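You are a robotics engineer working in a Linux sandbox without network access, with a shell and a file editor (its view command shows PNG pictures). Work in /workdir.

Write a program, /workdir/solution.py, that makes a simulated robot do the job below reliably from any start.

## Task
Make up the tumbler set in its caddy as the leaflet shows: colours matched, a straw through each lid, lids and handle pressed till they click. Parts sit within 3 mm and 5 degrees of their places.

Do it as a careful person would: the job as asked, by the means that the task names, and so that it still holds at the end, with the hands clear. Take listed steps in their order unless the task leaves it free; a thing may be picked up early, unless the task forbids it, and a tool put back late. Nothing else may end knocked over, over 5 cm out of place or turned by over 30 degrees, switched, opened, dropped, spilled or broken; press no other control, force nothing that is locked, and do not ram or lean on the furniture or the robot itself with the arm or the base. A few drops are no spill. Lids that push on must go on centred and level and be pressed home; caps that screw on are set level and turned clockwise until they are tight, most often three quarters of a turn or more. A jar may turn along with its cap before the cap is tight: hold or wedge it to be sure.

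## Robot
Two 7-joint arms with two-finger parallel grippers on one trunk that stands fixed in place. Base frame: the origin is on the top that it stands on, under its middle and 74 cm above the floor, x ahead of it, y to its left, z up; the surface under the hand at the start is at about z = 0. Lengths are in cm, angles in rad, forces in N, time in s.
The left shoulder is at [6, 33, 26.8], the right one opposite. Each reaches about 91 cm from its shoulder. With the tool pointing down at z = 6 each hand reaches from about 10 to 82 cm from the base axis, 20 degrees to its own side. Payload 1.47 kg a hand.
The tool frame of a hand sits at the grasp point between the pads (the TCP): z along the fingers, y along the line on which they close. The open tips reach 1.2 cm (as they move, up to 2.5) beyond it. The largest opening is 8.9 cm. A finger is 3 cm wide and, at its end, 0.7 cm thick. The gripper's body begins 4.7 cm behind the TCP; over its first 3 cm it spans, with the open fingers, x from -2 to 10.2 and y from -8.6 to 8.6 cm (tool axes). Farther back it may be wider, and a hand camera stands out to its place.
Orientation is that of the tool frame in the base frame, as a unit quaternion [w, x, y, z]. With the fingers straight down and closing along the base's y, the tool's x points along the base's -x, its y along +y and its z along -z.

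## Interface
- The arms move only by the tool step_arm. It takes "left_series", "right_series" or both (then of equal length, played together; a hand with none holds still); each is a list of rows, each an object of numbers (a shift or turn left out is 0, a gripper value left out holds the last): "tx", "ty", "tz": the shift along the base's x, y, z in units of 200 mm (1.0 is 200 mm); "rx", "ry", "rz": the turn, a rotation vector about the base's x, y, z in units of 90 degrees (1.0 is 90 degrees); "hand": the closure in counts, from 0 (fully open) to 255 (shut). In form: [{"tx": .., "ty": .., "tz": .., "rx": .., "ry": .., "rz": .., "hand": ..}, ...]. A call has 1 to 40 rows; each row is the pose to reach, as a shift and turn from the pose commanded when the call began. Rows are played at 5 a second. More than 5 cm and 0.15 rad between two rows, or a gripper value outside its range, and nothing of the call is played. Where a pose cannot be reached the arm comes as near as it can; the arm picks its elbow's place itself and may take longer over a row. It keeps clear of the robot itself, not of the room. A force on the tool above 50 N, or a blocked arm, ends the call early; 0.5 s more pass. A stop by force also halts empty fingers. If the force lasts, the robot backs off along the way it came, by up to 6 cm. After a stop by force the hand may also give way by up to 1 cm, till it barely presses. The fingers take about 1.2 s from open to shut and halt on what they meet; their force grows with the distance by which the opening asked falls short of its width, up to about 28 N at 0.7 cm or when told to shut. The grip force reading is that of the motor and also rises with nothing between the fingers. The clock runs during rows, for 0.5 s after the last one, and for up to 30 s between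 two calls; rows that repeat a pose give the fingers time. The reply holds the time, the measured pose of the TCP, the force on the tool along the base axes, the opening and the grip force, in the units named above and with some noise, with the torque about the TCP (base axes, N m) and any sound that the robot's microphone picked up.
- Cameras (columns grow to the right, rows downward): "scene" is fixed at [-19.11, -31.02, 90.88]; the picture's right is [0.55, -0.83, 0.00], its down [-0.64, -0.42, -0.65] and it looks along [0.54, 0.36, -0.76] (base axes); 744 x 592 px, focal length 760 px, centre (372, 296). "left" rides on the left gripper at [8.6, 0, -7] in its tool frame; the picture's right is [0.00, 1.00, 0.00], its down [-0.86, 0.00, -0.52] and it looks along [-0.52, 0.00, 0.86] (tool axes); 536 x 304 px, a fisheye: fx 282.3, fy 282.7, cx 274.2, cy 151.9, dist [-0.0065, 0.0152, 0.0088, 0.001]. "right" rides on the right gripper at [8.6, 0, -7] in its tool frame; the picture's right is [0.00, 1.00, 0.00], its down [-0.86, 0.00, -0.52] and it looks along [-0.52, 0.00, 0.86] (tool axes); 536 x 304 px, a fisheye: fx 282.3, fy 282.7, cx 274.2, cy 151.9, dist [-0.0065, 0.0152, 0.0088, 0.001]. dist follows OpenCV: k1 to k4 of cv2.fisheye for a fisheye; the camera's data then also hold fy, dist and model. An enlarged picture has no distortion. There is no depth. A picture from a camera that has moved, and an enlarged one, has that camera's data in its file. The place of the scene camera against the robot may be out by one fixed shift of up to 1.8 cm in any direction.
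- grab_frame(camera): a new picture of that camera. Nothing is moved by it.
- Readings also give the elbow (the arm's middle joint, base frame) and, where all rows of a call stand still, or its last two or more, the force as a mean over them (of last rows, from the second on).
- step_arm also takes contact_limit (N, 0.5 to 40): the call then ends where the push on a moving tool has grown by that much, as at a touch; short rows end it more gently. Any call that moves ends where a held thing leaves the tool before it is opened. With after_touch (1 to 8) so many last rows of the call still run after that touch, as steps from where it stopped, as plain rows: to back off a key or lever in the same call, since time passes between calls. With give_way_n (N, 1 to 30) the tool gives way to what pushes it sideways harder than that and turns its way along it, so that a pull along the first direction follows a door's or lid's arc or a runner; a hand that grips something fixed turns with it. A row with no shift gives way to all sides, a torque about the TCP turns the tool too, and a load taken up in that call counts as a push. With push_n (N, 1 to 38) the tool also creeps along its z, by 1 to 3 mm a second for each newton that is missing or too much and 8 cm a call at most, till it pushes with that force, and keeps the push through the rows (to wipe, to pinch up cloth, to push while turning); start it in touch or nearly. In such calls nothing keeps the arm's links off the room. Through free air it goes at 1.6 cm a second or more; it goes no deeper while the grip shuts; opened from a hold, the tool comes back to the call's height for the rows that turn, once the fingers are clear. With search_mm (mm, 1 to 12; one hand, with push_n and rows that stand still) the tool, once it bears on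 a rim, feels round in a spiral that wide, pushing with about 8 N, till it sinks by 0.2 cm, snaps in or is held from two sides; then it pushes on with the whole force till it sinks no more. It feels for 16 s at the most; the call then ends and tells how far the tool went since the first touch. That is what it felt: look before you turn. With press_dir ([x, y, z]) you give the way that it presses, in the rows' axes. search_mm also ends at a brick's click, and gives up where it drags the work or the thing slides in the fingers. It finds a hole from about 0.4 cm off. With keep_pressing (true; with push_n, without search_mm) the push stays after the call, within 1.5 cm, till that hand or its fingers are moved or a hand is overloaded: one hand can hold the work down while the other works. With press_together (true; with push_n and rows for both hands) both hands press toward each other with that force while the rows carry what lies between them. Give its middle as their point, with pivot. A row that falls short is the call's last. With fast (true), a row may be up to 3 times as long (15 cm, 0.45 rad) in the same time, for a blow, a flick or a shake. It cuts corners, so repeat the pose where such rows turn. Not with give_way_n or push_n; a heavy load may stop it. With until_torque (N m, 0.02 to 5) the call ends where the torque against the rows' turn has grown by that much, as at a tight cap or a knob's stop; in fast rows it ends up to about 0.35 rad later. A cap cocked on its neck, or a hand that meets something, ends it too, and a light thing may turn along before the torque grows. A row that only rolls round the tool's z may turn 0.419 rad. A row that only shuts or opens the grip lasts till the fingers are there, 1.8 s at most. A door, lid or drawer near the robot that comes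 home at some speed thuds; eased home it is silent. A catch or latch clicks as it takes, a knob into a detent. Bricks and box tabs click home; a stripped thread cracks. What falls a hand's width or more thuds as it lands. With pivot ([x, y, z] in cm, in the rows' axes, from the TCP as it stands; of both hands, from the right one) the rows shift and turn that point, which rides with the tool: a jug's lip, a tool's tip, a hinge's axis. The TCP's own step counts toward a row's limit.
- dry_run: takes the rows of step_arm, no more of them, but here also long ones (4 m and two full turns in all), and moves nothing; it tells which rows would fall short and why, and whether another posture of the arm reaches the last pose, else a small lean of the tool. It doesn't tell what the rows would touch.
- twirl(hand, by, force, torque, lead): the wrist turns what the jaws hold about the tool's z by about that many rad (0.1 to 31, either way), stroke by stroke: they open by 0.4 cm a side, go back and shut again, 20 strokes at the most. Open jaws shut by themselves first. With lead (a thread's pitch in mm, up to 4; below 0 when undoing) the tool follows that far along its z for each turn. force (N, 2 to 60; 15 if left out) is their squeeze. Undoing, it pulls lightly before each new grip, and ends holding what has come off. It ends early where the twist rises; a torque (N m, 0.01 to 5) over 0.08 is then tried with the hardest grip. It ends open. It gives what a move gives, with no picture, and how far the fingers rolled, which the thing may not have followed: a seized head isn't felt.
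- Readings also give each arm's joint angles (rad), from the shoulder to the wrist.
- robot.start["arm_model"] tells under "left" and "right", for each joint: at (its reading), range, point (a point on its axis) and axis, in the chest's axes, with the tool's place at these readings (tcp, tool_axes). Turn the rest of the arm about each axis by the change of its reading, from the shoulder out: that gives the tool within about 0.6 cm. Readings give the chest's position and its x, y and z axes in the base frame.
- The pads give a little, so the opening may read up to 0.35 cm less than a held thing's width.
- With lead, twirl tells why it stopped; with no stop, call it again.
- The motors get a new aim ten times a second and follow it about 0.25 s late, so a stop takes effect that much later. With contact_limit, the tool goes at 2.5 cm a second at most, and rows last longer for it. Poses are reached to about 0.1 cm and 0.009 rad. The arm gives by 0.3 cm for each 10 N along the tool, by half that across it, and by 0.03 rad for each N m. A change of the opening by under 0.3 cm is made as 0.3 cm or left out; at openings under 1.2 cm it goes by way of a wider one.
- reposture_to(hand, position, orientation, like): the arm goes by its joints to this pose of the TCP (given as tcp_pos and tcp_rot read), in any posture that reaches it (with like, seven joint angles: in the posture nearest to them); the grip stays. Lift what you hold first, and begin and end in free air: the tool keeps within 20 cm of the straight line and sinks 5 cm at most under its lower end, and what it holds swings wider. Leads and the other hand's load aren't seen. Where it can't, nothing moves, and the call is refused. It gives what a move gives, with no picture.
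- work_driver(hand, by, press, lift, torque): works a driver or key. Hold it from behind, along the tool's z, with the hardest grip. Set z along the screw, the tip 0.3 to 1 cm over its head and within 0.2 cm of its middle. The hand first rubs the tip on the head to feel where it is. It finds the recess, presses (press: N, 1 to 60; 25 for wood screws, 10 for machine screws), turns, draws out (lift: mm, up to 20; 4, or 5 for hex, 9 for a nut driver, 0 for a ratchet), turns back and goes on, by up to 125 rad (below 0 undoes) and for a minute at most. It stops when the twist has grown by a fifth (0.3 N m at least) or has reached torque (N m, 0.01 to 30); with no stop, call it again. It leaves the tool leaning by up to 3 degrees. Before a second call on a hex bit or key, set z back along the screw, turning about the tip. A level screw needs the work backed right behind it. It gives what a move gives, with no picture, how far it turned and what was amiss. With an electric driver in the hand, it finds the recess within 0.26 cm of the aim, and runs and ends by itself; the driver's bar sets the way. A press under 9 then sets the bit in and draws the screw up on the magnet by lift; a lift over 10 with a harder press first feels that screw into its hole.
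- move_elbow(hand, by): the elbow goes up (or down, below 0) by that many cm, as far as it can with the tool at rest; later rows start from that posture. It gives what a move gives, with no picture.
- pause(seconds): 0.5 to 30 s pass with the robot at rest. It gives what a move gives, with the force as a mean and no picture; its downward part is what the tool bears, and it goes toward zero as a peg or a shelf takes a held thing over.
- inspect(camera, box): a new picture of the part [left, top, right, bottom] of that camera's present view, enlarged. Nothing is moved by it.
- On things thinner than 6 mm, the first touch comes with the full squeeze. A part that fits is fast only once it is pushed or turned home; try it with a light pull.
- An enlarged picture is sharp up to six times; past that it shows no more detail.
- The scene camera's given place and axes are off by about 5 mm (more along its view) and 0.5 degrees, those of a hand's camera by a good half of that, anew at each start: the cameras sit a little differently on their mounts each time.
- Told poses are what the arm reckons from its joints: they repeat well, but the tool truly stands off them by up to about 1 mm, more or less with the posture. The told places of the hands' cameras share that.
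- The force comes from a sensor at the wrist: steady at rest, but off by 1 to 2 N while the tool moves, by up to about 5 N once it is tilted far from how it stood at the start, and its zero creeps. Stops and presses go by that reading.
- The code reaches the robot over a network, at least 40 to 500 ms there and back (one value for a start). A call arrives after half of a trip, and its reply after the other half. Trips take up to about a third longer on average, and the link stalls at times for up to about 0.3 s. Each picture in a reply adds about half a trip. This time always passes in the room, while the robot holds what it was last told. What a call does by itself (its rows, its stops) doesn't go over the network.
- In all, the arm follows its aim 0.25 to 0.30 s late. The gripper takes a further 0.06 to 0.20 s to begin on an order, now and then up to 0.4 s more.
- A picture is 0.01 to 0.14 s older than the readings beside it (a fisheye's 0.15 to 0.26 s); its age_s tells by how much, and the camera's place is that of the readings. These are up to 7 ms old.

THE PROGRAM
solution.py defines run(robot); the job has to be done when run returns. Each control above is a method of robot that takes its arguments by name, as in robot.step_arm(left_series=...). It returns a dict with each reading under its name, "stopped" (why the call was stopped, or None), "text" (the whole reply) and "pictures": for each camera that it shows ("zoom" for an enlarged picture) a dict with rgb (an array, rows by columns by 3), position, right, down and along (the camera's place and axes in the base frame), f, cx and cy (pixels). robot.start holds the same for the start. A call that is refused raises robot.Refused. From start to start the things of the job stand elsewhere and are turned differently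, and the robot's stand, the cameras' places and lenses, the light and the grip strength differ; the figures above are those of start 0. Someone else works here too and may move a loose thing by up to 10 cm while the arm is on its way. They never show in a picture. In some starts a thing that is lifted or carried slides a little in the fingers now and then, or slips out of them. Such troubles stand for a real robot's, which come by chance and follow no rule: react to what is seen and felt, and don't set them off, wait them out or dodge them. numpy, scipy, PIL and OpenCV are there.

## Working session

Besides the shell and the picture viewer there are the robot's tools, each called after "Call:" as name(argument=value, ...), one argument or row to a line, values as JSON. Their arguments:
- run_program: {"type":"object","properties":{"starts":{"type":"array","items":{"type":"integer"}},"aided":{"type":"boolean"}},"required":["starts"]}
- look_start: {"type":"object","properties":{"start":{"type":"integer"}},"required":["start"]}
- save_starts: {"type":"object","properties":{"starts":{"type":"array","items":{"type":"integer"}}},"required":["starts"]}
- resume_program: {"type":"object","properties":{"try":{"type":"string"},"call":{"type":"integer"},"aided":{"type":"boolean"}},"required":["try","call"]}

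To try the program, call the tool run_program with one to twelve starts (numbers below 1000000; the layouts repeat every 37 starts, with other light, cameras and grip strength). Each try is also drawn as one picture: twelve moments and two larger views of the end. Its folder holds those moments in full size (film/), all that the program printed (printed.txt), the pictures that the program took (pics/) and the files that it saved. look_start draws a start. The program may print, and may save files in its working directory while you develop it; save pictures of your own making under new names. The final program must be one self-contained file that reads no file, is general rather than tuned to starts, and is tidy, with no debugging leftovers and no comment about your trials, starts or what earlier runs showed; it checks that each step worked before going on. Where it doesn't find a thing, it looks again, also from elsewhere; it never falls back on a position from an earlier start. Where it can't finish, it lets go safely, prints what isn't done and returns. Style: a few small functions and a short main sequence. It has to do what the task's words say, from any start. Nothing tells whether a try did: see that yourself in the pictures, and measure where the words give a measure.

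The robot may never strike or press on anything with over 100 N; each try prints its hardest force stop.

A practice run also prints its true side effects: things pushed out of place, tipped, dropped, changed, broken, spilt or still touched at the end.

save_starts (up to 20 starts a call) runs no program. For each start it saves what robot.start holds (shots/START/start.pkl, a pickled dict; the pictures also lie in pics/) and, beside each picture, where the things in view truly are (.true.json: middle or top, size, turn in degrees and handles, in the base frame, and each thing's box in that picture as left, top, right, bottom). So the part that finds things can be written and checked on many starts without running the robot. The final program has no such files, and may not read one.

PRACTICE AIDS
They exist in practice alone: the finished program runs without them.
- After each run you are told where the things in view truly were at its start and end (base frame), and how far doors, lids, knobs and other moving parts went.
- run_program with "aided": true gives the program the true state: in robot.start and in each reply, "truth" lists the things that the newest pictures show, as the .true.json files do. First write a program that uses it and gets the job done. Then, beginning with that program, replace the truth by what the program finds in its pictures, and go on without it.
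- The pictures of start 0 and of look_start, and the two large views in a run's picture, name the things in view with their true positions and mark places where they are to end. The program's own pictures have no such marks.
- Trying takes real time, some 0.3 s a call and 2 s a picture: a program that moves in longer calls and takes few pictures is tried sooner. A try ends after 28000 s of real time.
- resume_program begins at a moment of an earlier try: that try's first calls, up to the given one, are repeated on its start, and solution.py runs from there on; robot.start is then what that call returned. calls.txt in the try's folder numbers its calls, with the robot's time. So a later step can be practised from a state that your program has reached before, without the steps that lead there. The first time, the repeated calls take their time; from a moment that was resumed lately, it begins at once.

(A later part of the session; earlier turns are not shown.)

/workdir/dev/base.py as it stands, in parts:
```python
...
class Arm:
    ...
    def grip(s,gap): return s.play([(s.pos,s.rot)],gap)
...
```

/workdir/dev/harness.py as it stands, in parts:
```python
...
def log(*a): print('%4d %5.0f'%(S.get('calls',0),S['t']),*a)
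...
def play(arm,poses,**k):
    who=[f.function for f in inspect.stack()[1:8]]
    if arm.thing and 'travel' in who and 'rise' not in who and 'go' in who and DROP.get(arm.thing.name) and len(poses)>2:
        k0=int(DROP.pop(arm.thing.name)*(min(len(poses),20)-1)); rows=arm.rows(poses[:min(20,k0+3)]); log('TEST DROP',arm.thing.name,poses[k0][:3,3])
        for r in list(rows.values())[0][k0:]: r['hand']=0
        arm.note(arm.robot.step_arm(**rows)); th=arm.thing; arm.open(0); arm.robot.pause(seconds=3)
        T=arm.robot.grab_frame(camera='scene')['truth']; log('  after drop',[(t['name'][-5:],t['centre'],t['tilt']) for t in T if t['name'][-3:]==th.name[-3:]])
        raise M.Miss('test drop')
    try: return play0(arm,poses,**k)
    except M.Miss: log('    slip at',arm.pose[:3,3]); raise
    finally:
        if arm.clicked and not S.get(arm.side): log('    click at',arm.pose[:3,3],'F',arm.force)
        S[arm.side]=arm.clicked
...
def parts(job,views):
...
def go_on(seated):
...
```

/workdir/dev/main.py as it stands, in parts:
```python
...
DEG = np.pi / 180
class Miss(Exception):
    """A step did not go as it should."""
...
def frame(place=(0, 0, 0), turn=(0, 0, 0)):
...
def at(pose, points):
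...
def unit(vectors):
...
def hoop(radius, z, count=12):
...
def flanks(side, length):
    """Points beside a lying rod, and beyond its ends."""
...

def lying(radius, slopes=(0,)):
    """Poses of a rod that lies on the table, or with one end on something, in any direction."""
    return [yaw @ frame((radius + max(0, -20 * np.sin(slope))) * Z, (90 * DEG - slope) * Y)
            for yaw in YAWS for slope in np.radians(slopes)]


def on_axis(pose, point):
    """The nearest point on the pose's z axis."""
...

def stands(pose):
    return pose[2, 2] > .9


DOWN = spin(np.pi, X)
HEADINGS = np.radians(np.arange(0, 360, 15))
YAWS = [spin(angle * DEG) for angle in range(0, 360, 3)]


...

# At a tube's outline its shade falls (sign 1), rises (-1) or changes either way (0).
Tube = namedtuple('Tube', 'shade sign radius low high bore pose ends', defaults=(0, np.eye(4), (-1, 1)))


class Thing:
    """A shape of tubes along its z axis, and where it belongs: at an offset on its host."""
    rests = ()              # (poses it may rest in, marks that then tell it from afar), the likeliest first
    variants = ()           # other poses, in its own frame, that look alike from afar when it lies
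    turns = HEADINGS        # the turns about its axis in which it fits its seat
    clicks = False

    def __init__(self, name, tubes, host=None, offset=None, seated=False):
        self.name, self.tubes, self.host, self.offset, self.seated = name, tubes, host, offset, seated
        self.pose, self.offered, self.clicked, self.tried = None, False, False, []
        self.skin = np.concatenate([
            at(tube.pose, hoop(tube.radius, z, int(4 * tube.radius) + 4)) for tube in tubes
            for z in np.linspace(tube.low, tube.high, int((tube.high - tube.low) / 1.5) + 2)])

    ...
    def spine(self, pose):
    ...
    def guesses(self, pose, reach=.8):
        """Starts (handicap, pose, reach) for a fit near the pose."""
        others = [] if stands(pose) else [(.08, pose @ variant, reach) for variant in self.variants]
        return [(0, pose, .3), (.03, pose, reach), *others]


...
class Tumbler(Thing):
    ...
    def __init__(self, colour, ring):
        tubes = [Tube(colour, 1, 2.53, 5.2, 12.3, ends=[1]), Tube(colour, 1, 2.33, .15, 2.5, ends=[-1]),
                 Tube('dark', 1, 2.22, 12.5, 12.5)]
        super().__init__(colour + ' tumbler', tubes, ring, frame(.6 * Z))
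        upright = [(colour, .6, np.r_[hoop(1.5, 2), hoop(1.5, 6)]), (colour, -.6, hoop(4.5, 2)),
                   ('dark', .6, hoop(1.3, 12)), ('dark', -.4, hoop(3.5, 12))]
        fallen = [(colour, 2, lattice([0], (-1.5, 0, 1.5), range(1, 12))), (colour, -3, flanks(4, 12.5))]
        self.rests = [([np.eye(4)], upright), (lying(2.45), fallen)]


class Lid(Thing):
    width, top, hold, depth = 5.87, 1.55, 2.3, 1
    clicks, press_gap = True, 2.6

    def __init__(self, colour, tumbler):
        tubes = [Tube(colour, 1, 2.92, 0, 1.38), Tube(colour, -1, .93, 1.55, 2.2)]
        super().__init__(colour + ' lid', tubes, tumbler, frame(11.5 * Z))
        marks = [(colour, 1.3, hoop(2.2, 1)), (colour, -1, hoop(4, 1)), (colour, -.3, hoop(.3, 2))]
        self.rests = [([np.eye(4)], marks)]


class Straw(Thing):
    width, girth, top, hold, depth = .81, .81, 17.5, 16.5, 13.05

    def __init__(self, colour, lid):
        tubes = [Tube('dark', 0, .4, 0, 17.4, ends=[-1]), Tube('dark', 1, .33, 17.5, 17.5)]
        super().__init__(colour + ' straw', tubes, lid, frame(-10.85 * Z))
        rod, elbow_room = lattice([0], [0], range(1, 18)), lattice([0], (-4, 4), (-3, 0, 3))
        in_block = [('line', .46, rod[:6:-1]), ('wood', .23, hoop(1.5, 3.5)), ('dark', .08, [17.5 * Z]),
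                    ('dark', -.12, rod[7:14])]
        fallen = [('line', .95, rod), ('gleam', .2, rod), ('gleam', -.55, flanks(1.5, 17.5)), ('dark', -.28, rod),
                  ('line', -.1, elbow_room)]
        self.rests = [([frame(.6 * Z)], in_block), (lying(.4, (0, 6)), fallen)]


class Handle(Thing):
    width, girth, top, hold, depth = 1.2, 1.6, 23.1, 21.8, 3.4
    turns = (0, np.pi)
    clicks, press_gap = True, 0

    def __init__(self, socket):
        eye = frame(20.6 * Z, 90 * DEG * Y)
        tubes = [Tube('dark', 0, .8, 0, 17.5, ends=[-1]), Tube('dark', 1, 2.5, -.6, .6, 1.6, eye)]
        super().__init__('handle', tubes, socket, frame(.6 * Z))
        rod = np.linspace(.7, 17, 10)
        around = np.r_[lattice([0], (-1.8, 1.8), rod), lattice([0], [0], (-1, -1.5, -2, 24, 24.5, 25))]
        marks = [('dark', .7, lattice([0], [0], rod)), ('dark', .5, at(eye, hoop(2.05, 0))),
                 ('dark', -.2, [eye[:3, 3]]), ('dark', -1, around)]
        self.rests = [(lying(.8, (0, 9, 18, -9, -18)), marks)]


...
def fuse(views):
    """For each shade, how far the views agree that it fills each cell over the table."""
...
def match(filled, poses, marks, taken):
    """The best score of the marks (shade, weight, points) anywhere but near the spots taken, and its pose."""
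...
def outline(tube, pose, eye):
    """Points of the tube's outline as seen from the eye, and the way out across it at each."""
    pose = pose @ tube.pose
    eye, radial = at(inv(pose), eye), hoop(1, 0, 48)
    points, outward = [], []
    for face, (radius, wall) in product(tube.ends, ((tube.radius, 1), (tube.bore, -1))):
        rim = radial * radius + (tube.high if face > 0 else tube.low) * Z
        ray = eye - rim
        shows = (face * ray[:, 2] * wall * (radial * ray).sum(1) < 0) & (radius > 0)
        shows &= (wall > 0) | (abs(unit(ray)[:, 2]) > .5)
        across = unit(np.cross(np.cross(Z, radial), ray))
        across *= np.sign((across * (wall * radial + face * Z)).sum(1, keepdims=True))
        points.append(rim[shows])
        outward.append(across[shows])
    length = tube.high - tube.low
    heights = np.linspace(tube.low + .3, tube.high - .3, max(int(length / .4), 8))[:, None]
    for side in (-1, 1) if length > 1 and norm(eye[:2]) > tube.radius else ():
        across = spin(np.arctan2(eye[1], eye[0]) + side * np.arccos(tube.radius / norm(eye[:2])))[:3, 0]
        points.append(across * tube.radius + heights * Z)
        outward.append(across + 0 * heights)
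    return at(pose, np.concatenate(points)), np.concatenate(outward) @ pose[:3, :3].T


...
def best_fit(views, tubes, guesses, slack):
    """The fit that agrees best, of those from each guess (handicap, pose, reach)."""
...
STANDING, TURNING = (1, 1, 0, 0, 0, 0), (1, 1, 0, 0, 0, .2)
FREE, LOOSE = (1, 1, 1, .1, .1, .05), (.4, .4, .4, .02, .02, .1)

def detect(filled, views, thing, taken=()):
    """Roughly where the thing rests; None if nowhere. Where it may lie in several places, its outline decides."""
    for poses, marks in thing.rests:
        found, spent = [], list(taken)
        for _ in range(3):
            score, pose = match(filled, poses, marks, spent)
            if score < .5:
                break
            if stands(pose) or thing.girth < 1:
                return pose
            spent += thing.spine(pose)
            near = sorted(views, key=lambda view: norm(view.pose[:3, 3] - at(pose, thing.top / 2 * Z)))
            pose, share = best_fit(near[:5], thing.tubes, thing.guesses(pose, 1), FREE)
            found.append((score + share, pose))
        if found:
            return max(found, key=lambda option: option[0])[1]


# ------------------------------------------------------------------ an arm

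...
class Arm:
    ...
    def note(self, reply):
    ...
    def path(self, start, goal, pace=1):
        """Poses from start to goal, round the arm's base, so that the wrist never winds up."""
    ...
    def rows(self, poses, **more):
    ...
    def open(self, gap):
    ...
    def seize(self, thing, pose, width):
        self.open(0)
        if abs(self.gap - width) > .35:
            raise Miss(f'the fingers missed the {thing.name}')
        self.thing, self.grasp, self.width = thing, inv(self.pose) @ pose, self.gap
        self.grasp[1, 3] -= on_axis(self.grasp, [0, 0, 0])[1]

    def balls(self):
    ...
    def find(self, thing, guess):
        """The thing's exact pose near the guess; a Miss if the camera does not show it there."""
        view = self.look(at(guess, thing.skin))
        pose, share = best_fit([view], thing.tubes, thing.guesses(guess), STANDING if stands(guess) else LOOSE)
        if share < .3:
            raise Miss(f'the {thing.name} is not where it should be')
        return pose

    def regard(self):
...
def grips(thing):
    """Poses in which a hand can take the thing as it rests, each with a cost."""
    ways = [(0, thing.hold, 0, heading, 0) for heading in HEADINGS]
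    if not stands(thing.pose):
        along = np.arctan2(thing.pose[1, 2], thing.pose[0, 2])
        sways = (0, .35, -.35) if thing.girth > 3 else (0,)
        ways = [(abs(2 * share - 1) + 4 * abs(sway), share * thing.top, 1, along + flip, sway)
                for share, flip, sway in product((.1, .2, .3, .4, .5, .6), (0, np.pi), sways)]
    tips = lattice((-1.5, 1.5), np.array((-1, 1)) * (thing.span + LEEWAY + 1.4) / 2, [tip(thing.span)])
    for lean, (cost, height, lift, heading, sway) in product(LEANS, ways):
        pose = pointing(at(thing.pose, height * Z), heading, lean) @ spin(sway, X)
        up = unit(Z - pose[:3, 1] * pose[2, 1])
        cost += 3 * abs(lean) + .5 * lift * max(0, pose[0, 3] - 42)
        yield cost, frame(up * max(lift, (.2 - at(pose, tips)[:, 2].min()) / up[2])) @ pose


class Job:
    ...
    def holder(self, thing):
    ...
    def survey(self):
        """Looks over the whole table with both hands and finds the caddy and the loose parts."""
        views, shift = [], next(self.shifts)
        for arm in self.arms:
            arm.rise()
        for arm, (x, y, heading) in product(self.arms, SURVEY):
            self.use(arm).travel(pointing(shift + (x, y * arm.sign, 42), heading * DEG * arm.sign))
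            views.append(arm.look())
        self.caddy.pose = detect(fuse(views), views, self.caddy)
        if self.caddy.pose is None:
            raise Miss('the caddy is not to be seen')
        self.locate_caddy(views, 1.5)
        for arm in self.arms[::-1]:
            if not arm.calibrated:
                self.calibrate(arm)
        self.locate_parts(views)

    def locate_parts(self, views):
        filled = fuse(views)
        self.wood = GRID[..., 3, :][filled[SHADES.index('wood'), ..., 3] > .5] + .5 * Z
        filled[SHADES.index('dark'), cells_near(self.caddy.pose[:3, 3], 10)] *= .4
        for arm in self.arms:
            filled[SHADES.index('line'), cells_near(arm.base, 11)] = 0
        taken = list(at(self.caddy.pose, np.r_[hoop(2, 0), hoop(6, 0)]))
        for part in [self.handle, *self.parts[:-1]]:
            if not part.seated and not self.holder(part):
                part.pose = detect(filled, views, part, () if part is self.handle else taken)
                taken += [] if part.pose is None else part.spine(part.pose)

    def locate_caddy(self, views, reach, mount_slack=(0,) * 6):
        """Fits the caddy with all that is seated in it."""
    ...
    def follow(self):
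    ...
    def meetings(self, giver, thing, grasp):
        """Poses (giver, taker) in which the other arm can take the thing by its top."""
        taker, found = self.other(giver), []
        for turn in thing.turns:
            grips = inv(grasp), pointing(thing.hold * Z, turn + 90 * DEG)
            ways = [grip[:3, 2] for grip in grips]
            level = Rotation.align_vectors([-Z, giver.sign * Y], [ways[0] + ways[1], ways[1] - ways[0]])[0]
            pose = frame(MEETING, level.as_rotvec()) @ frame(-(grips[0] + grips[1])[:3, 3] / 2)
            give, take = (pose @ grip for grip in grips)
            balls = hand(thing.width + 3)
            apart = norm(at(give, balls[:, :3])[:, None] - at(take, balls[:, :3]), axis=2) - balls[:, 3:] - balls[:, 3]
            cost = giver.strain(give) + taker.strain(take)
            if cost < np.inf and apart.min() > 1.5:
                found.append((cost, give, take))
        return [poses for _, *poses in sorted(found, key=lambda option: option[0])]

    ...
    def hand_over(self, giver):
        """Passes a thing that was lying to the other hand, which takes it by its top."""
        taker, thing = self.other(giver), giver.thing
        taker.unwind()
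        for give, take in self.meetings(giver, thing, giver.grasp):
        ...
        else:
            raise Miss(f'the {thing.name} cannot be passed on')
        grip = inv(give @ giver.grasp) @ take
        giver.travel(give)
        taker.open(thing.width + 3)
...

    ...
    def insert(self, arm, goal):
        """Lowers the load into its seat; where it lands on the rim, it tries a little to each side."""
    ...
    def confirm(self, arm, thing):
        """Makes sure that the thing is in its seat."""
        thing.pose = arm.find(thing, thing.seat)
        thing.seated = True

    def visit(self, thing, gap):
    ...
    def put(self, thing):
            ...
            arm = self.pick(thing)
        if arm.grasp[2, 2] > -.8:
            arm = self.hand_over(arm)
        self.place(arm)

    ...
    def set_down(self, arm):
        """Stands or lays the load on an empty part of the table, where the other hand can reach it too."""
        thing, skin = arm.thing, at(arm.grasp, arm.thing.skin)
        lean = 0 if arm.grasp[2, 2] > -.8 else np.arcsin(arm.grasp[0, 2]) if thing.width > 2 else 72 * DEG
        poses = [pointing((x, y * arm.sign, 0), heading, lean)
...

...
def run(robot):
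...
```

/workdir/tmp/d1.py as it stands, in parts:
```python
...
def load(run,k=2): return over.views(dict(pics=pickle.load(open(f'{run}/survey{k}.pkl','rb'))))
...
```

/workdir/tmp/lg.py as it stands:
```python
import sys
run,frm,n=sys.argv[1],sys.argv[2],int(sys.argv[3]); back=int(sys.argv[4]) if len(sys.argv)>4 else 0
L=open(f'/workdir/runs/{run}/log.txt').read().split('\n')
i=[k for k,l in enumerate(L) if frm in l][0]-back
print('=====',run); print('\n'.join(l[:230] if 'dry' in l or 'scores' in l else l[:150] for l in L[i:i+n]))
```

View /workdir/tmp/a.png

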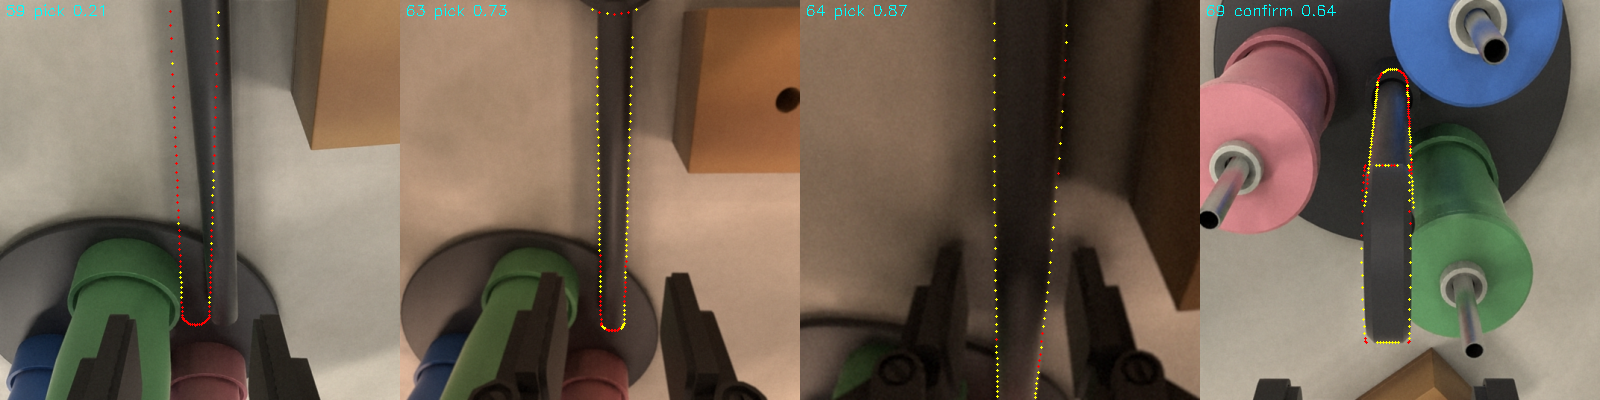

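```bash
cd /workdir && cp dev/main.py dev/main_033.py && python - <<'E'
p='dev/main.py'; s=open(p).read()
def rep(a,b,n=1):
    global s
    assert s.count(a)==n,(s.count(a),a); s=s.replace(a,b)
rep('''def lying(radius, slopes=(0,)):
    """Poses of a rod that lies on the table, or with one end on something, in any direction."""
    return [yaw @ frame((radius + max(0, -20 * np.sin(slope))) * Z, (90 * DEG - slope) * Y)
            for yaw in YAWS for slope in np.radians(slopes)]
''','''def lying(radius, length, slopes):
    """Poses of a rod that lies on the table, or with one end on something, in any direction."""
    return [yaw @ frame((radius + max(0, -length * np.sin(slope))) * Z, (90 * DEG - slope) * Y)
            for yaw in YAWS for slope in np.radians(slopes)]


def leaning(heights, tilts):
    """Poses of a thing that stands askew on something."""
    return [yaw @ frame(height * Z, tilt * DEG * Y) for yaw, height, tilt in product(YAWS[::10], heights, tilts)]
''')
rep('''def stands(pose):
    return pose[2, 2] > .9
''','''def stands(pose):
    """Whether it is about upright, either way up."""
    return abs(pose[2, 2]) > .9


def plumb(pose):
    return abs(pose[2, 2]) > .9999
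''')
rep('''# At a tube's outline its shade falls (sign 1), rises (-1) or changes either way (0).
Tube = namedtuple('Tube', 'shade sign radius low high bore pose ends', defaults=(0, np.eye(4), (-1, 1)))
''','''# At a tube's outline its shade falls (sign 1), rises (-1) or changes either way (0).
# It shows from above only (face 1), from below only (-1) or from all sides (0).
Tube = namedtuple('Tube', 'shade sign radius low high bore pose ends face', defaults=(0, np.eye(4), (-1, 1), 0))
''')
rep('''    variants = ()           # other poses, in its own frame, that look alike from afar when it lies
''','''    variants = ()           # other poses, in its own frame, that look alike from afar
    proof = .45             # the share of its outline that a close look has to show
''')
rep('''        others = [] if stands(pose) else [(.08, pose @ variant, reach) for variant in self.variants]
        return [(0, pose, .3), (.03, pose, reach), *others]
''','''        return [(0, pose, .3), (.03, pose, reach), *((.08, pose @ variant, reach) for variant in self.variants)]
''')
rep('''        self.rests = [([np.eye(4)], upright), (lying(2.45), fallen)]
''','''        self.rests = [([np.eye(4)], upright), (leaning([1], (2, 12)), upright),
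                      (lying(2.45, 12.5, (0, 15, -15)), fallen)]
''')
rep('''    width, top, hold, depth = 5.87, 1.55, 2.3, 1
''','''    width, girth, top, hold, depth = 5.87, 5.87, 1.55, 2.3, 1
    variants = [frame(2.2 * Z, np.pi * Y)]
''')
rep('''        tubes = [Tube(colour, 1, 2.92, 0, 1.38), Tube(colour, -1, .93, 1.55, 2.2)]
''','''        tubes = [Tube(colour, 1, 2.92, 0, 1.38), Tube(colour, -1, .93, 1.55, 2.2, face=1),
                 Tube(colour, -1, .46, 1.05, 1.05, face=-1)]
''')
rep('''        self.rests = [([np.eye(4)], marks)]
''','''        self.rests = [([np.eye(4)], marks), (leaning((1, 3, 12), (2, 20)), marks)]
''')
rep('''    width, girth, top, hold, depth = .81, .81, 17.5, 16.5, 13.05
''','''    width, girth, top, hold, depth = .81, .81, 17.5, 16.5, 13.05
    proof = .3
''')
rep('lying(.4, (0, 6))','lying(.4, 17.5, (0, 6))')
rep('lying(.8, (0, 9, 18, -9, -18))','lying(.8, 20, (0, 9, 18, -9, -18))')
rep('''    turns = (0, np.pi)
    clicks, press_gap = True, 0
''','''    turns, proof = (0, np.pi), .3
    clicks, press_gap = True, 0
''')
rep('''        shows &= (wall > 0) | (abs(unit(ray)[:, 2]) > .5)
''','''        shows &= ((wall > 0) | (abs(unit(ray)[:, 2]) > .5)) & (tube.face * ray[:, 2] >= 0)
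''')
rep('''        pose, share = best_fit([view], thing.tubes, thing.guesses(guess), STANDING if stands(guess) else LOOSE)
        if share < .3:
            raise Miss(f'the {thing.name} is not where it should be')
        return pose
''','''        for slack in (STANDING, LOOSE) if plumb(guess) else (LOOSE,):
            pose, share = best_fit([view], thing.tubes, thing.guesses(guess), slack)
            if share > thing.proof:
                return pose
        raise Miss(f'the {thing.name} is not where it should be')
''')
open(p,'w').write(s)
E
grep -n "stands(" dev/main.py; ls runs/*/survey*.pkl | wc -l; cat tmp/d16.py | head -40
```

```text
93:def stands(pose):
141:        return self.width if stands(self.pose) else self.girth
417:            if stands(pose) or thing.girth < 1:
642:    if not stands(thing.pose):
797:        if stands(thing.pose):
828:        ways = [frame(shift) @ arm.pose for shift in [2 * Z, *(() if stands(thing.pose) else hoop(1, 2, 8))]]
180
from d7 import *
def one(a):
    run,k=a; T,seated=pickle.load(open(f'{run}/truth{k}.pkl','rb')); V=load(run,k); F=M.fuse(V)
    for y in (33,-33): F[5,M.cells_near((6,y,0),11)]=0
    c=[t for t in T if 'caddy' in t['name'] and 'handle' not in t['name']][0]; S=M.Straw('p',None)
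    taken=list(np.r_[hoop(2,0),hoop(6,0)]+c['centre']); h=[t for t in T if 'handle' in t['name']][0]
    taken+=[np.array(h['centre'])+d*M.at(M.spin((h['yaw']+90)*M.DEG),M.X) for d in range(-11,12,2)]
    txt='%s %d %s'%(run[5:],k,[t['centre'][:2] for t in T if t['name']=='steel straw' and t['tilt']>60][-1:])
    for _ in range(4):
        s,P=M.match(F,*S.rests[1],taken); taken+=S.spine(P); txt+=' %.2f(%.0f,%.0f>%.0f,%.0f)'%(s,*P[:2,3],*M.at(P,17.5*Z)[:2])
    return txt
if __name__=='__main__':
    L=[('runs/032_start22',k) for k in(1,2,3,4)]+[('runs/027_start22',k) for k in(4,5,6)]+[('runs/027_start24',2),('runs/027_start25',3),('runs/027_start27',2),('runs/027_start35',3),('runs/027_start35',4)]
    print('\n'.join(Pool(2).map(one,L)))
```

```bash
cd /workdir && python - <<'E'
p='dev/main.py'; s=open(p).read()
def rep(a,b,n=1):
    global s
    assert s.count(a)==n,(s.count(a),a); s=s.replace(a,b)
rep('''    rests = ()              # (poses it may rest in, marks that then tell it from afar), the likeliest first
''','''    rests = ()              # (poses it may rest in, marks that then tell it from afar), the likeliest first
    odd_rests = ()          # the same, where the marks may mislead and the outline has to decide
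''')
rep('''        self.rests = [([np.eye(4)], upright), (leaning([1], (2, 12)), upright),
                      (lying(2.45, 12.5, (0, 15, -15)), fallen)]
''','''        self.rests = [([np.eye(4)], upright)]
        self.odd_rests = [(leaning([1], (2, 12)), upright), (lying(2.45, 12.5, (0, 15, -15)), fallen)]
''')
rep('''        self.rests = [([np.eye(4)], marks), (leaning((1, 3, 12), (2, 20)), marks)]
''','''        self.rests = [([np.eye(4)], marks)]
        self.odd_rests = [(leaning(heights, (2, 20)), marks) for heights in ((1, 3), [12])]
''')
rep("self.rests = [(lying(.8, 20,","self.odd_rests = [(lying(.8, 20,")
i=s.index('def detect('); j=s.index('# ------------------------------------------------------------------ an arm')
s=s[:i]+'''def spot(filled, thing, taken=()):
    """Roughly where the thing rests, by its marks alone; None if nowhere."""
    matches = (match(filled, poses, marks, taken) for poses, marks in thing.rests)
    return next((pose for score, pose in matches if score > .5), None)


def seek(filled, views, thing, taken):
    """Of the odd rests that the marks hint at, the one whose outline shows best; None if none does."""
    found = []
    for poses, marks in thing.odd_rests:
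        spent = list(taken)
        for _ in range(3):
            score, pose = match(filled, poses, marks, spent)
            if score < .4:
                break
            spent += thing.spine(pose)
            near = sorted(views, key=lambda view: norm(view.pose[:3, 3] - at(pose, thing.top / 2 * Z)))
            pose, share = best_fit(near[:5], thing.tubes, thing.guesses(pose, 1), FREE)
            found += [(score + 3 * share, pose)] if share > .15 else []
    return max(found, key=lambda option: option[0], default=(0, None))[1]


'''+s[j:]
rep("self.caddy.pose = detect(fuse(views), views, self.caddy)","self.caddy.pose = spot(fuse(views), self.caddy)")
rep('''        taken = list(at(self.caddy.pose, np.r_[hoop(2, 0), hoop(6, 0)]))
        for part in [self.handle, *self.parts[:-1]]:
            if not part.seated and not self.holder(part):
                part.pose = detect(filled, views, part, () if part is self.handle else taken)
                taken += [] if part.pose is None else part.spine(part.pose)
''','''        taken, plate = [], list(at(self.caddy.pose, np.r_[hoop(2, 0), hoop(6, 0)]))
        for part in [self.handle, *self.parts[:-1]]:
            if not part.seated and not self.holder(part):
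                part.pose = spot(filled, part, taken + plate)
                if part.pose is None:
                    part.pose = seek(filled, views, part, taken)
                taken += [] if part.pose is None else part.spine(part.pose)
''')
rep('''    ways = [(0, thing.hold, 0, heading, 0) for heading in HEADINGS]
''','''    ways = [(0, thing.hold if thing.pose[2, 2] > 0 else thing.top - thing.hold, 0, heading, 0) for heading in HEADINGS]
''')
rep('''def plumb(pose):
    return abs(pose[2, 2]) > .9999
''','''def plumb(pose):
    return abs(pose[2, 2]) > .9999


def by_top(grasp):
    """Whether a thing with this pose in the tool frame is held from its top."""
    return grasp[2, 2] < -.8
''')
rep("        if stands(thing.pose):\n            return not direct","        if by_top(grasp):\n            return not direct")
rep("if arm.grasp[2, 2] > -.8:\n","if not by_top(arm.grasp):\n")
rep("lean = 0 if arm.grasp[2, 2] > -.8 else","lean = 0 if not by_top(arm.grasp) else")
rep('''        self.thing, self.grasp, self.width = thing, inv(self.pose) @ pose, self.gap
        self.grasp[1, 3] -= on_axis(self.grasp, [0, 0, 0])[1]
''','''        grasp = inv(self.pose) @ pose
        grasp = frame(turn=np.cross(grasp[:3, 2], unit(grasp[:3, 2] * (X + Z)))) @ grasp   # the pads square it
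        self.thing, self.grasp, self.width = thing, frame(-grasp[1, 3] * Y) @ grasp, self.gap
''')
rep('''            ways = [grip[:3, 2] for grip in grips]
            level = Rotation.align_vectors([-Z, giver.sign * Y], [ways[0] + ways[1], ways[1] - ways[0]])[0]
''','''            down, across = (grips[0] + grips[1])[:3, :3] @ (Z - .1 * X), (grips[1] - grips[0])[:3, 2]
            level = Rotation.align_vectors([-Z, giver.sign * Y], [down, across])[0]
''')
rep('''        else:
            raise Miss(f'the {thing.name} cannot be passed on')
''','''        else:
            self.set_down(giver)
            raise Miss(f'the {thing.name} cannot be passed on')
''')
rep('''        thing.pose = arm.find(thing, thing.seat)
        thing.seated = True
''','''        thing.pose, ends = arm.find(thing, thing.seat), [0 * Z, thing.top * Z]
        thing.seated = norm(at(thing.pose, ends) - at(thing.seat, ends), axis=1).max() < .7
        if not thing.seated:
            raise Miss(f'the {thing.name} sits askew')
''')
open(p,'w').write(s)
E
cat > tmp/d24.py <<'E'
import sys,glob,time,numpy as np,pickle
sys.path.insert(0,'/workdir/dev'); sys.path.insert(0,'/workdir/tmp'); import main as M
from d1 import load
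from multiprocessing import Pool
np.set_printoptions(precision=1,suppress=True,linewidth=170)
class R: pass
def job_for(run,k):
    st=int(run.split('start')[1])%37; r=R(); r.start=pickle.load(open(f'/workdir/shots/{st}/start.pkl','rb'))
    j=M.Job(r); V=load(run,k); j.caddy.pose=M.spot(M.fuse(V),j.caddy); j.locate_caddy(V,1.5)
    try: T,seated=pickle.load(open(f'{run}/truth{k}.pkl','rb'))
    except Exception: T,seated=[],[]
    for p in j.parts: p.seated=p.name in seated
    j.follow(); return j,V,T
def one(a):
    j,V,T=job_for(*a); log=[]; b0=M.best_fit; m0=M.match; last=[0]
    def m(*x): r=m0(*x); last[0]=r[0]; return r
    def b(v,t,g,s):
        P,q=b0(v,t,g,s)
        if t[0].radius>2: log.append('%.2f/%.2f@%s%.0f'%(last[0],q,str(M.at(P,(6.25 if t[0].radius<2.6 else 1.1)*M.Z)).replace(' ','_'),np.degrees(np.arccos(P[2,2]))))
        return P,q
    M.best_fit=b; M.match=m; t0=time.time(); j.locate_parts(V); M.best_fit=b0; M.match=m0
    odd=[(t['name'][-3:],t['centre'],t['tilt']) for t in T or [] if abs(t['tilt'])>5 and t['name'][-3:] in('lid','ler') and t['centre'][2]<20]
    return '%s %d t%.0f %s\n     %s'%(a[0][5:],a[1],time.time()-t0,odd,' '.join(log))
if __name__=='__main__':
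    L=[('runs/'+a.split(':')[0],int(a.split(':')[1])) for a in sys.argv[1:]]
    print('\n'.join(Pool(4).map(one,L)))
E
python tmp/d24.py 033_start30:2 033_start30:3 033_start30:4 020_start10:2 020_start13:2 020_start20:2 027_start21:2 027_start22:2 027_start25:2
```

```text
033_start30 2 t16 [('ler', [33.4, 15.0, 7.4], 11)]
     0.63/0.49@[33.2_15.4__7.3]11 0.42/0.10@[42.1_-7.8__6.5]15 1.18/0.09@[63.2_43.1__4.2]75 1.04/0.12@[63.9_58.5__4.1]104 0.94/0.05@[62.9_56.9__3.9]76
033_start30 3 t11 [('ler', [33.4, 15.0, 7.4], 11)]
     0.65/0.48@[33.4_14.9__7.4]12 0.40/0.09@[42.2_-8.7__6.4]14 1.05/0.12@[64.9_43.4__2.8]77 0.98/0.05@[32.6_15.8__3.8]76 0.92/0.09@[32.4_14.9__4.2]74
033_start30 4 t12 [('ler', [33.4, 15.1, 7.4], 11)]
     0.65/0.53@[33.3_15.4__7.3]11 0.43/0.09@[42.1_-7.7__6.2]17 0.42/0.17@[34.3_14.5__6.6]3 1.03/0.12@[64.7_42.6__2.9]78 1.03/0.11@[60.__45.5__4.6]102 0.94/0.02@[33.3_16.8__3.4]77
020_start10 2 t20 []
     0.70/0.57@[39.2__0.7__7.7]1 0.42/0.23@[39.2__1.2__7.6]1 0.41/0.09@[40.3__1.1__7.1]4 1.11/0.06@[40.5__1.2__4._]74 0.97/0.03@[40.6__2.6__4.1]75 0.92/0.06@[38.3__1.8__3.7]74 0.64/0.56@[30.3__5.4__7._]3 0.44/0.61@[30.5__5.5__6.9]3 0.96/0.01@[31.1__6.9__3.9]75 0.88/0.11@[32.2__7.2__3.7]106 0.86/0.04@[64.6_31.8__3.9]75 0.48/0.11@[50.4_24.7__7.1]14 0.41/0.11@[52.3_31.3__6.8]9 1.68/0.42@[50.7_28.8__2.3]90 1.00/0.12@[51.__31.5__3.5]112 0.81/0.07@[51.5_28.3__2.1]92
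020_start13 2 t12 []
     1.77/0.35@[54.6_34.5__2.3]90 1.60/0.33@[54.5_34.5__2.4]90 1.43/0.25@[54.5_34.5__2.5]93
020_start20 2 t13 []
     0.50/0.36@[57.2_21.6__7._]14 0.45/0.32@[53.9_20.7__6.8]18 1.58/0.23@[56.4_22.3__3.7]77 1.37/0.29@[56.5_22.4__4.7]104 1.05/0.32@[56.8_23.4__2.5]92
027_start21 2 t11 [('ler', [30.7, 67.8, 2.4], 89)]
     0.47/0.17@[30.9_62.___7.4]16 0.41/0.21@[57.1_-7.4__7.4]166 1.53/0.27@[31.__68.4__2.4]88 1.20/0.30@[31.__68.1__2.6]93 1.05/0.19@[31.7_69.3__3.7]108
027_start22 2 t8 [('ler', [17.9, -3.2, 2.4], 89)]
     0.49/0.06@[15.1_-2.5__6.2]2 0.45/0.12@[20.6_-5.___7.1]15 0.41/0.19@[55.4_15.4__5.5]11 1.92/0.44@[17.7_-3.1__2.4]86 0.79/0.08@[44.6_54.6__3._]90 0.68/0.09@[41.7_55.5__1.8]91
027_start25 2 t6 []
     0.63/0.45@[38.__6.__7.]3 0.41/0.43@[38.6__6.5__6.9]3 0.93/0.08@[37.5__6.1__4.3]76 0.89/0.05@[36.8__5.7__4.2]74 0.78/0.11@[62.5_43.2__4.5]77
```

```bash
cd /workdir && sed -i 's/if share > .15 else \[\]/if share > .2 else []/' dev/main.py && cat > tmp/d25.py <<'E'
from d24 import *
def two(a):
    j,V,T=job_for(*a); log=[]; b0=M.best_fit; m0=M.match; sec=[]
    def m(F,poses,marks,taken):
        r=m0(F,poses,marks,taken)
        if len(poses)==1 and marks[0][0]!='line' and r[1] is not None:
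            r2=m0(F,poses,marks,list(taken)+list(M.at(r[1],M.hoop(2,0)))); sec.append((r[0],r2[0],marks[0][0][0]+('l' if len(marks)==3 else 't'),r2[1]))
        return r
    def b(v,t,g,s):
        P,q=b0(v,t,g,s); log.append(q); return P,q
    M.best_fit=b; M.match=m; j.locate_parts(V); M.best_fit=b0; M.match=m0
    w=max(sec,key=lambda o:o[1])
    return '%s h%.2f low%.2f 2nd%.2f%s%s'%(a[0][5:].replace('start',''),max(log),min(o[0] for o in sec),w[1],w[2],w[3][:2,3].astype(int) if w[1]>.45 else '')
if __name__=='__main__':
    L=[(p[:-12],1) for p in sorted(glob.glob('runs/0[23]*/survey1.pkl')) if p[5:8] in('020','024','027','033','023')]
    print(' | '.join(Pool(4).map(two,L)))
E
python tmp/d25.py
```

```text
020_10 h0.54 low0.74 2nd0.50pl[40  0] | 020_12 h0.51 low0.84 2nd0.52gl[36  6] | 020_13 h0.31 low0.85 2nd0.40gt | 020_14 h0.53 low0.86 2nd0.43bt | 020_15 h0.49 low0.86 2nd0.63pl[43 17] | 020_18 h0.41 low0.85 2nd0.74pl[40 -1] | 020_19 h0.54 low0.90 2nd0.56pl[39  2] | 020_2 h0.46 low0.95 2nd0.42bt | 020_20 h0.19 low0.94 2nd0.43gt | 020_21 h0.50 low0.90 2nd0.52bl[52 54] | 020_35 h0.55 low0.92 2nd0.44gt | 020_9 h0.53 low0.82 2nd0.44gt | 023_22 h0.62 low0.95 2nd0.39bl | 023_24 h0.54 low0.82 2nd0.56gl[34 -1] | 023_25 h0.55 low0.92 2nd0.41bt | 023_27 h0.55 low0.84 2nd0.62gl[55 46] | 023_29 h0.49 low0.93 2nd0.64gl[44  0] | 023_30 h0.55 low0.94 2nd0.44pt | 023_31 h0.46 low0.90 2nd0.47gt[ 46 -19] | 023_33 h0.46 low0.90 2nd0.44gt | 024_24 h0.44 low0.80 2nd0.50gl[34 -1] | 024_25 h0.54 low0.92 2nd0.41bt | 024_27 h0.46 low0.86 2nd0.58gl[55 46] | 024_29 h0.39 low0.92 2nd0.43gt | 024_30 h0.47 low0.95 2nd0.43pt | 024_31 h0.47 low0.91 2nd0.47gt[ 46 -19] | 027_21 h0.50 low0.90 2nd0.55bl[55 53] | 027_22 h0.60 low0.95 2nd0.40bl | 027_24 h0.55 low0.81 2nd0.53gl[34 -1] | 027_25 h0.61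 low0.92 2nd0.41bt | 027_27 h0.52 low0.85 2nd0.60gl[54 46] | 027_35 h0.52 low0.94 2nd0.44gt | 033_29 h0.49 low0.93 2nd0.65gl[44  0] | 033_30 h0.56 low0.94 2nd0.45pt[32 51] | 033_31 h0.51 low0.90 2nd0.46gt[ 46 -19] | 033_33 h0.47 low0.89 2nd0.45gt | 033_35 h0.47 low0.94 2nd0.44gt | 033_36 h0.50 low0.88 2nd0.62gl[56 49]
```

```bash
cd /workdir && python - <<'E'
p='dev/main.py'; s=open(p).read()
def rep(a,b,n=1):
    global s
    assert s.count(a)==n,(s.count(a),a); s=s.replace(a,b)
rep("if share > .2 else []","if share > .45 * thing.proof else []")
rep("if score > .5), None)","if score > .7), None)")
rep("np.r_[hoop(2, 0), hoop(6, 0)]","np.r_[hoop(2.5, 0), hoop(7, 0)]")
rep('''        in_block = [('line', .46, rod[:6:-1]), ('wood', .23, hoop(1.5, 3.5)), ('dark', .08, [17.5 * Z]),
                    ('dark', -.12, rod[7:14])]
        fallen = [('line', .95, rod), ('gleam', .2, rod), ('gleam', -.55, flanks(1.5, 17.5)), ('dark', -.28, rod),
                  ('line', -.1, elbow_room)]
''','''        in_block = [('line', .64, rod[:6:-1]), ('wood', .32, hoop(1.5, 3.5)), ('dark', .11, [17.5 * Z]),
                    ('dark', -.17, rod[7:14])]
        fallen = [('line', 1.33, rod), ('gleam', .28, rod), ('gleam', -.77, flanks(1.5, 17.5)), ('dark', -.39, rod),
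                  ('line', -.14, elbow_room)]
''')
open(p,'w').write(s)

p='dev/harness.py'; s=open(p).read()
i=s.index("    if arm.thing and 'travel' in who"); j=s.index("    try: return play0")
s=s[:i]+'''    where=DROP.get(arm.thing.name) if arm.thing else None
    if where and 'place' in who and 'rise' not in who and 'go' in who and len(poses)>2 and ('travel' in who if where<=1 else 'insert' in who and (where<=2 or 'creep' in who)):
        DROP.pop(arm.thing.name); k0=int((where-1e-6)%1*(min(len(poses),20)-1)); rows=arm.rows(poses[:min(20,k0+3)]); log('TEST DROP',arm.thing.name,'%.1f'%where,poses[k0][:3,3])
        for r in list(rows.values())[0][k0:]: r['hand']=0
        arm.note(arm.robot.step_arm(**rows)); th=arm.thing; arm.open(0); arm.robot.pause(seconds=3)
        T=arm.robot.grab_frame(camera='scene')['truth']; log('  after drop',[(t['name'][-5:],t['centre'],t['tilt']) for t in T if t['name'][-3:]==th.name[-3:]])
        raise M.Miss('test drop')
'''+s[j:]
s=s.replace("inspect.stack()[1:8]]\n    where","inspect.stack()[1:10]]\n    where")
open(p,'w').write(s)
E
grep -n "TEST DROP" runs/033_start{29,33,36}/log.txt; grep -n "^18[0-9] \|^17[5-9] " runs/033_start33/calls.txt | tr '\n' ' '; python tmp/lg.py 033_start30 'survey' 1 >/dev/null; cat > solution.py <<'E'
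import sys
sys.path.insert(0,'/workdir/dev')
import harness as H
H.ONLY+=['lid']
H.go_on(['tumbler','pink lid']); run=H.run
E
```

```text
runs/033_start29/log.txt:84: 176   423 TEST DROP green lid [32.2  -7.38 29.98]
runs/033_start33/log.txt:90: 184   410 TEST DROP green lid [17.91 -4.94 30.03]
runs/033_start36/log.txt:84: 176   373 TEST DROP green lid [36.14 -2.65 30.  ]
175:175 389.1 s step_arm 176:176 397.6 s step_arm 177:177 397.9 s inspect 178:178 402.4 s step_arm 179:179 403.9 s step_arm 180:180 404.2 s inspect 181:181 406.6 s step_arm 182:182 407.9 s step_arm 183:183 410.4 s step_arm 184:184 410.7 s dry_run 185:185 412.5 s step_arm 186:186 414.7 s step_arm 187:187 418.5 s pause 188:188 418.8 s grab_frame 189:189 420.6 s step_arm 
```

Call:
resume_program(
  try="033_start33",
  call=188,
  aided=true,
)

```text
start 33: the program ran to its end; ended at 735 s after 145 calls; force stops 0; side effects: none; picture: runs/034_start33/film.png
truly, at the start (base frame, cm): tumbler caddy middle [20.4, 6.7, 2.0], turned -77.0 degrees; straw tumbler middle [20.3, 32.5, 6.3], turned 90.0 degrees; steel straw middle [32.9, -12.0, 9.4], turned -94.0 degrees; straw tumbler middle [51.6, 28.8, 6.3], turned 126.0 degrees; steel straw middle [32.5, -17.0, 9.4], turned -94.0 degrees; straw tumbler middle [44.9, 10.9, 6.3], turned -86.0 degrees; steel straw middle [32.1, -22.0, 9.4], turned -94.0 degrees; straw lid middle [17.6, -12.1, 1.1], turned 153.0 degrees; straw lid middle [28.2, 35.7, 1.1], turned 159.0 degrees; straw lid middle [35.2, 23.9, 1.1], turned -111.0 degrees; caddy handle middle [44.5, -13.6, 0.8], turned 168.0 degrees; straw block middle [32.3, -19.5, 2.3], turned -94.0 degrees; tumbler leaflet middle [61.9, -0.1, 13.3], turned -92.0 degrees
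truly, at the end (base frame, cm): tumbler caddy middle [20.7, 6.7, 2.0], turned -77.0 degrees; straw tumbler middle [16.8, 10.9, 6.9], turned 30.0 degrees; steel straw middle [32.9, -12.0, 9.4], turned -94.0 degrees; straw tumbler middle [26.4, 8.1, 6.9], turned 140.0 degrees; steel straw middle [32.5, -17.0, 9.4], turned -94.0 degrees; straw tumbler middle [19.1, 1.2, 6.9], turned -30.0 degrees; steel straw middle [32.1, -22.0, 9.4], turned -94.0 degrees; straw lid middle [16.8, 10.9, 13.2], turned 146.0 degrees; straw lid middle [26.4, 8.1, 13.2], turned 96.0 degrees; straw lid middle [19.1, 1.2, 13.2], turned 167.0 degrees; caddy handle middle [44.5, -13.6, 0.8], turned 168.0 degrees
left: ['pink straw', 'green straw', 'blue straw', 'handle']
real 291 s
```

```bash
cd /workdir && python tmp/lg.py 034_start33 'pick green lid' 26 3
```

```text
===== 034_start33
  57   534   fit#6 seek q0.22 d[ 0.6  -0.16  0.49] t[-3.1 -0.  -0. ] -> [ 53.69 -15.43   0.28]
  57   534     scores dark120:1.05 dark600:1.02 dark600:0.44 dark600:0.43 green1:0.73 blue1:1.21 line1:0.94 line1:0.93 line1:0.92
  57   534     gl:(18.5,-6.0) bl:(35.5,24.0) ps:(32.5,-22.0) gs:(32.5,-17.0) bs:(33.0,-12.0) hh:(42.3,-24.8 ax[0.21 0.98 0.02])
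  57   534 pick green lid
  57   534     costs [0.8  0.85 1.2  1.88 2.08]
  62   555   fit#7 pick q0.99 d[-0.2  0.   2.2] t[  0. 180.   0.] -> [18.3 -6.   2.2]
  64   561     touch left False [18.26 -5.99  2.57] roll -17 tilt [ 0.   14.95 -0.  ] gap 7.64 F [-0.2 -0.8 -0.6] j [0.9 0.4 0.4]
  65   561   fit#8 pick q0.96 d[-0.02  0.    0.  ] t[0. 0. 0.] -> [18.32 -5.99  2.2 ]
  66   564     seize left None [18.26 -6.    2.6 ] roll -17 tilt [ 0.   14.95 -0.  ] gap 5.84 F [-0.3 -0.9 -0.2] j [0.9 0.4 0.4]
  68   568 hand_over left
  75   583   fit#9 hand_over q0.92 d[-0.03 -0.09  0.14] t[ 0. -0.  0.] -> [33.02  0.79 41.9 ]
  78   590     seize right None [32.89 -1.51 42.19] roll -9 tilt [ 61.31 -54.94   0.  ] gap 5.8 F [-1.6  1.3  1.2] j [ 1.6 -1.1 -0.8]
  82   602 place right
  85   606   fit#10 place q0.82 d[-0.02  0.05  0.  ] t[0. 0. 0.] -> [16.87 10.93  0.6 ]
  86   606   fit#11 regard q0.96 d[ 0.05 -0.1   0.18] t[ 0.  -0.2 -0. ] -> [13.6   7.32 28.83]
  86   606     held green lid truth-est [-0.05  0.03 -0.  ] tilt 1 est 0.8
  88   615      foot [0.02 0.06 3.54]
  89   619     touch right True [16.94 10.88 14.75] roll -33 tilt [ 0.15  0.06 -0.  ] gap 5.8 F [-0.7  1.5  1.5] j [1.  0.  0.3]
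  89   619      foot [ 0.03 -0.14  0.15]
  92   622   fit#12 confirm q0.85 d[0.02 0.07 0.  ] t[0. 0. 0.] -> [16.81 10.9  12.1 ]
  92   622 press green lid
  99   639   fit#13 confirm q0.87 d[ 0.04 -0.07  0.  ] t[0. 0. 0.] -> [16.89 11.01 12.1 ]
 102   650     touch left True [16.83 10.95 16.27] roll 2 tilt [ 0.18 -0.29 -0.  ] gap 2.56 F [ 0.  -0.3  0. ] j [ 0.3 -1.   0.8]
 106   654 heard: snap
 106   654     click at [16.79 10.93 16.11] F [-0.9  2.5 15. ]
 107   656 pick blue lid
```

View /workdir/runs/034_start33/film.png

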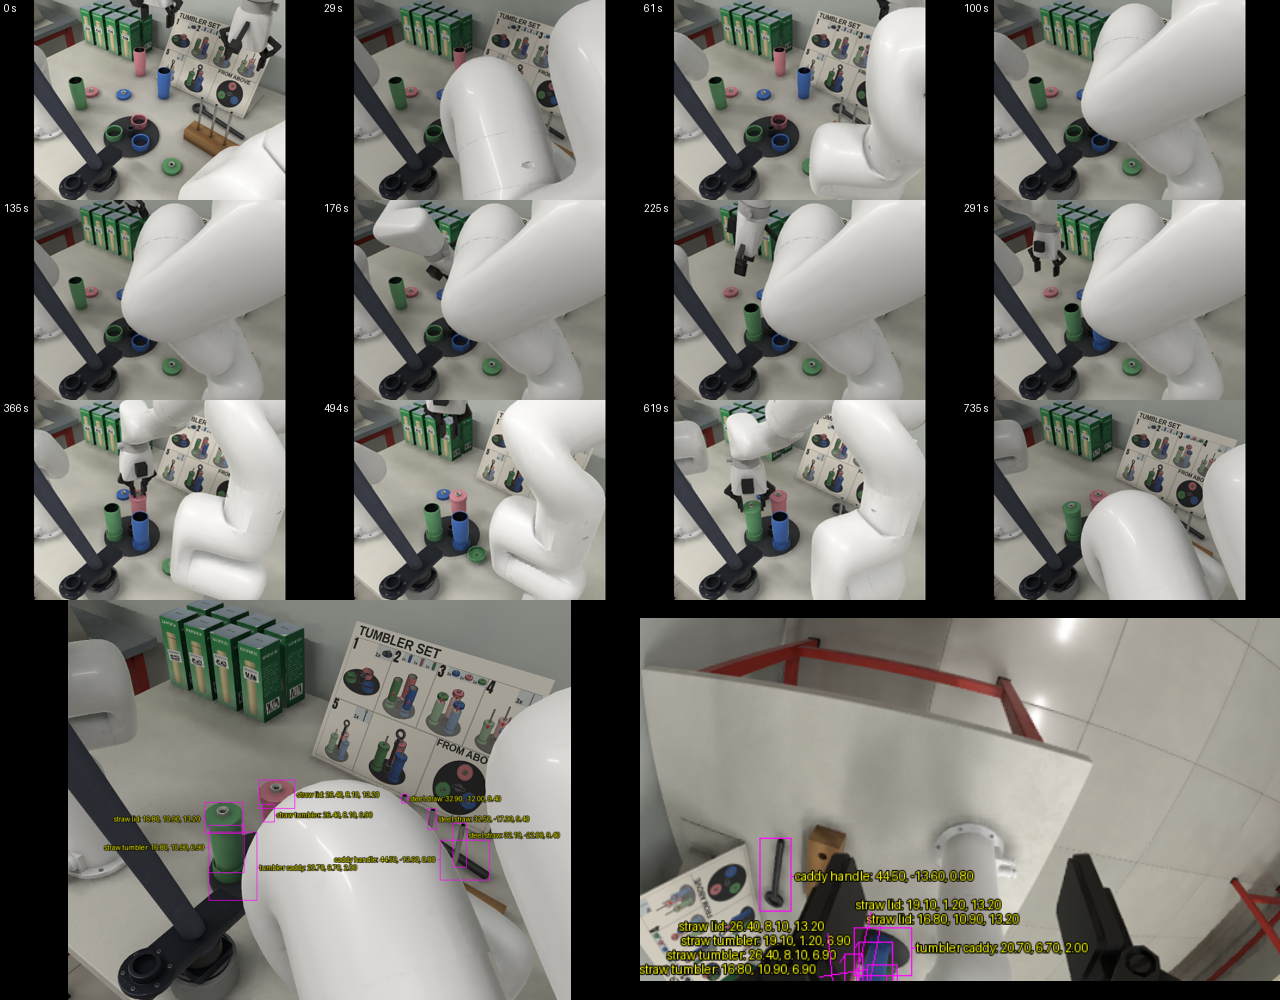

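```bash
cd /workdir && cat > solution.py <<'E'
import sys
sys.path.insert(0,'/workdir/dev')
import harness as H
H.ONLY+=['green tumbler']
H.go_on(['pink tumbler']); run=H.run
E
grep -n " pick \|place \|Trouble" runs/033_start30/log.txt | head -8; grep -n "^9[6-9] " runs/033_start30/calls.txt
```

```text
14:  57   108 pick pink tumbler
16:  63   128   fit#5 pick q0.73 d[0.07 0.15 0.  ] t[0. 0. 0.] -> [47.07 32.15  0.  ]
18:  66   134   fit#6 pick q0.82 d[0.01 0.02 0.  ] t[0. 0. 0.] -> [47.08 32.17  0.  ]
20:  69   139 place left
21:  72   141   fit#7 place q0.94 d[0.03 0.1  0.  ] t[0. 0. 0.] -> [34.49  5.07  0.  ]
28:  79   158 pick green tumbler
30:  85   170   fit#10 pick q0.82 d[ 0.09 -0.3   0.  ] t[0. 0. 0.] -> [18.59 38.2   0.  ]
32:  88   175   fit#11 pick q0.74 d[-0.03 -0.02  0.  ] t[0. 0. 0.] -> [18.56 38.18  0.  ]
96:96 185.8 s step_arm
97:97 187.6 s step_arm
98:98 189.1 s step_arm
99:99 189.9 s step_arm
```

Call:
resume_program(
  try="033_start30",
  call=97,
  aided=true,
)

```text
start 30: the program ran to its end; ended at 344 s after 85 calls; force stops 0; side effects: none; picture: runs/035_start30/film.png
truly, at the start (base frame, cm): tumbler caddy middle [31.5, 10.0, 2.0], turned -149.0 degrees; straw tumbler middle [18.7, 38.2, 6.3], turned 28.0 degrees; steel straw middle [33.5, -8.9, 9.4], turned -87.0 degrees; straw tumbler middle [47.2, 32.1, 6.3], turned 59.0 degrees; steel straw middle [33.8, -13.9, 9.4], turned -87.0 degrees; straw tumbler middle [35.5, 39.5, 6.3], turned -129.0 degrees; steel straw middle [34.1, -18.9, 9.4], turned -87.0 degrees; straw lid middle [43.3, -8.2, 1.1], turned -78.0 degrees; straw lid middle [32.4, 50.7, 1.1], turned 136.0 degrees; straw lid middle [35.1, 28.8, 1.1], turned -162.0 degrees; caddy handle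 middle [15.8, -13.8, 0.8], turned -112.0 degrees; straw block middle [33.9, -16.4, 2.3], turned -87.0 degrees; tumbler leaflet middle [63.3, 12.4, 13.3], turned -87.0 degrees; tumbler box middle [60.9, 42.3, 9.5], turned -90.0 degrees
truly, at the end (base frame, cm): tumbler caddy middle [31.1, 9.3, 2.0], turned -148.0 degrees; straw tumbler middle [33.8, 14.5, 6.9], turned -88.0 degrees; steel straw middle [33.5, -8.9, 9.4], turned -87.0 degrees; straw tumbler middle [34.1, 4.4, 6.9], turned 15.0 degrees; steel straw middle [33.8, -13.9, 9.4], turned -87.0 degrees; straw tumbler middle [35.5, 39.5, 6.3], turned -129.0 degrees; steel straw middle [34.1, -18.9, 9.4], turned -87.0 degrees; straw lid middle [43.3, -8.2, 1.1], turned -78.0 degrees; straw lid middle [32.4, 50.7, 1.1], turned 136.0 degrees; straw lid middle [35.1, 28.8, 1.1], turned -162.0 degrees; caddy handle middle [15.8, -13.8, 0.8], turned -112.0 degrees
left: ['blue tumbler', 'pink lid', 'green lid', 'blue lid', 'pink straw', 'green straw', '
real 145 s
```

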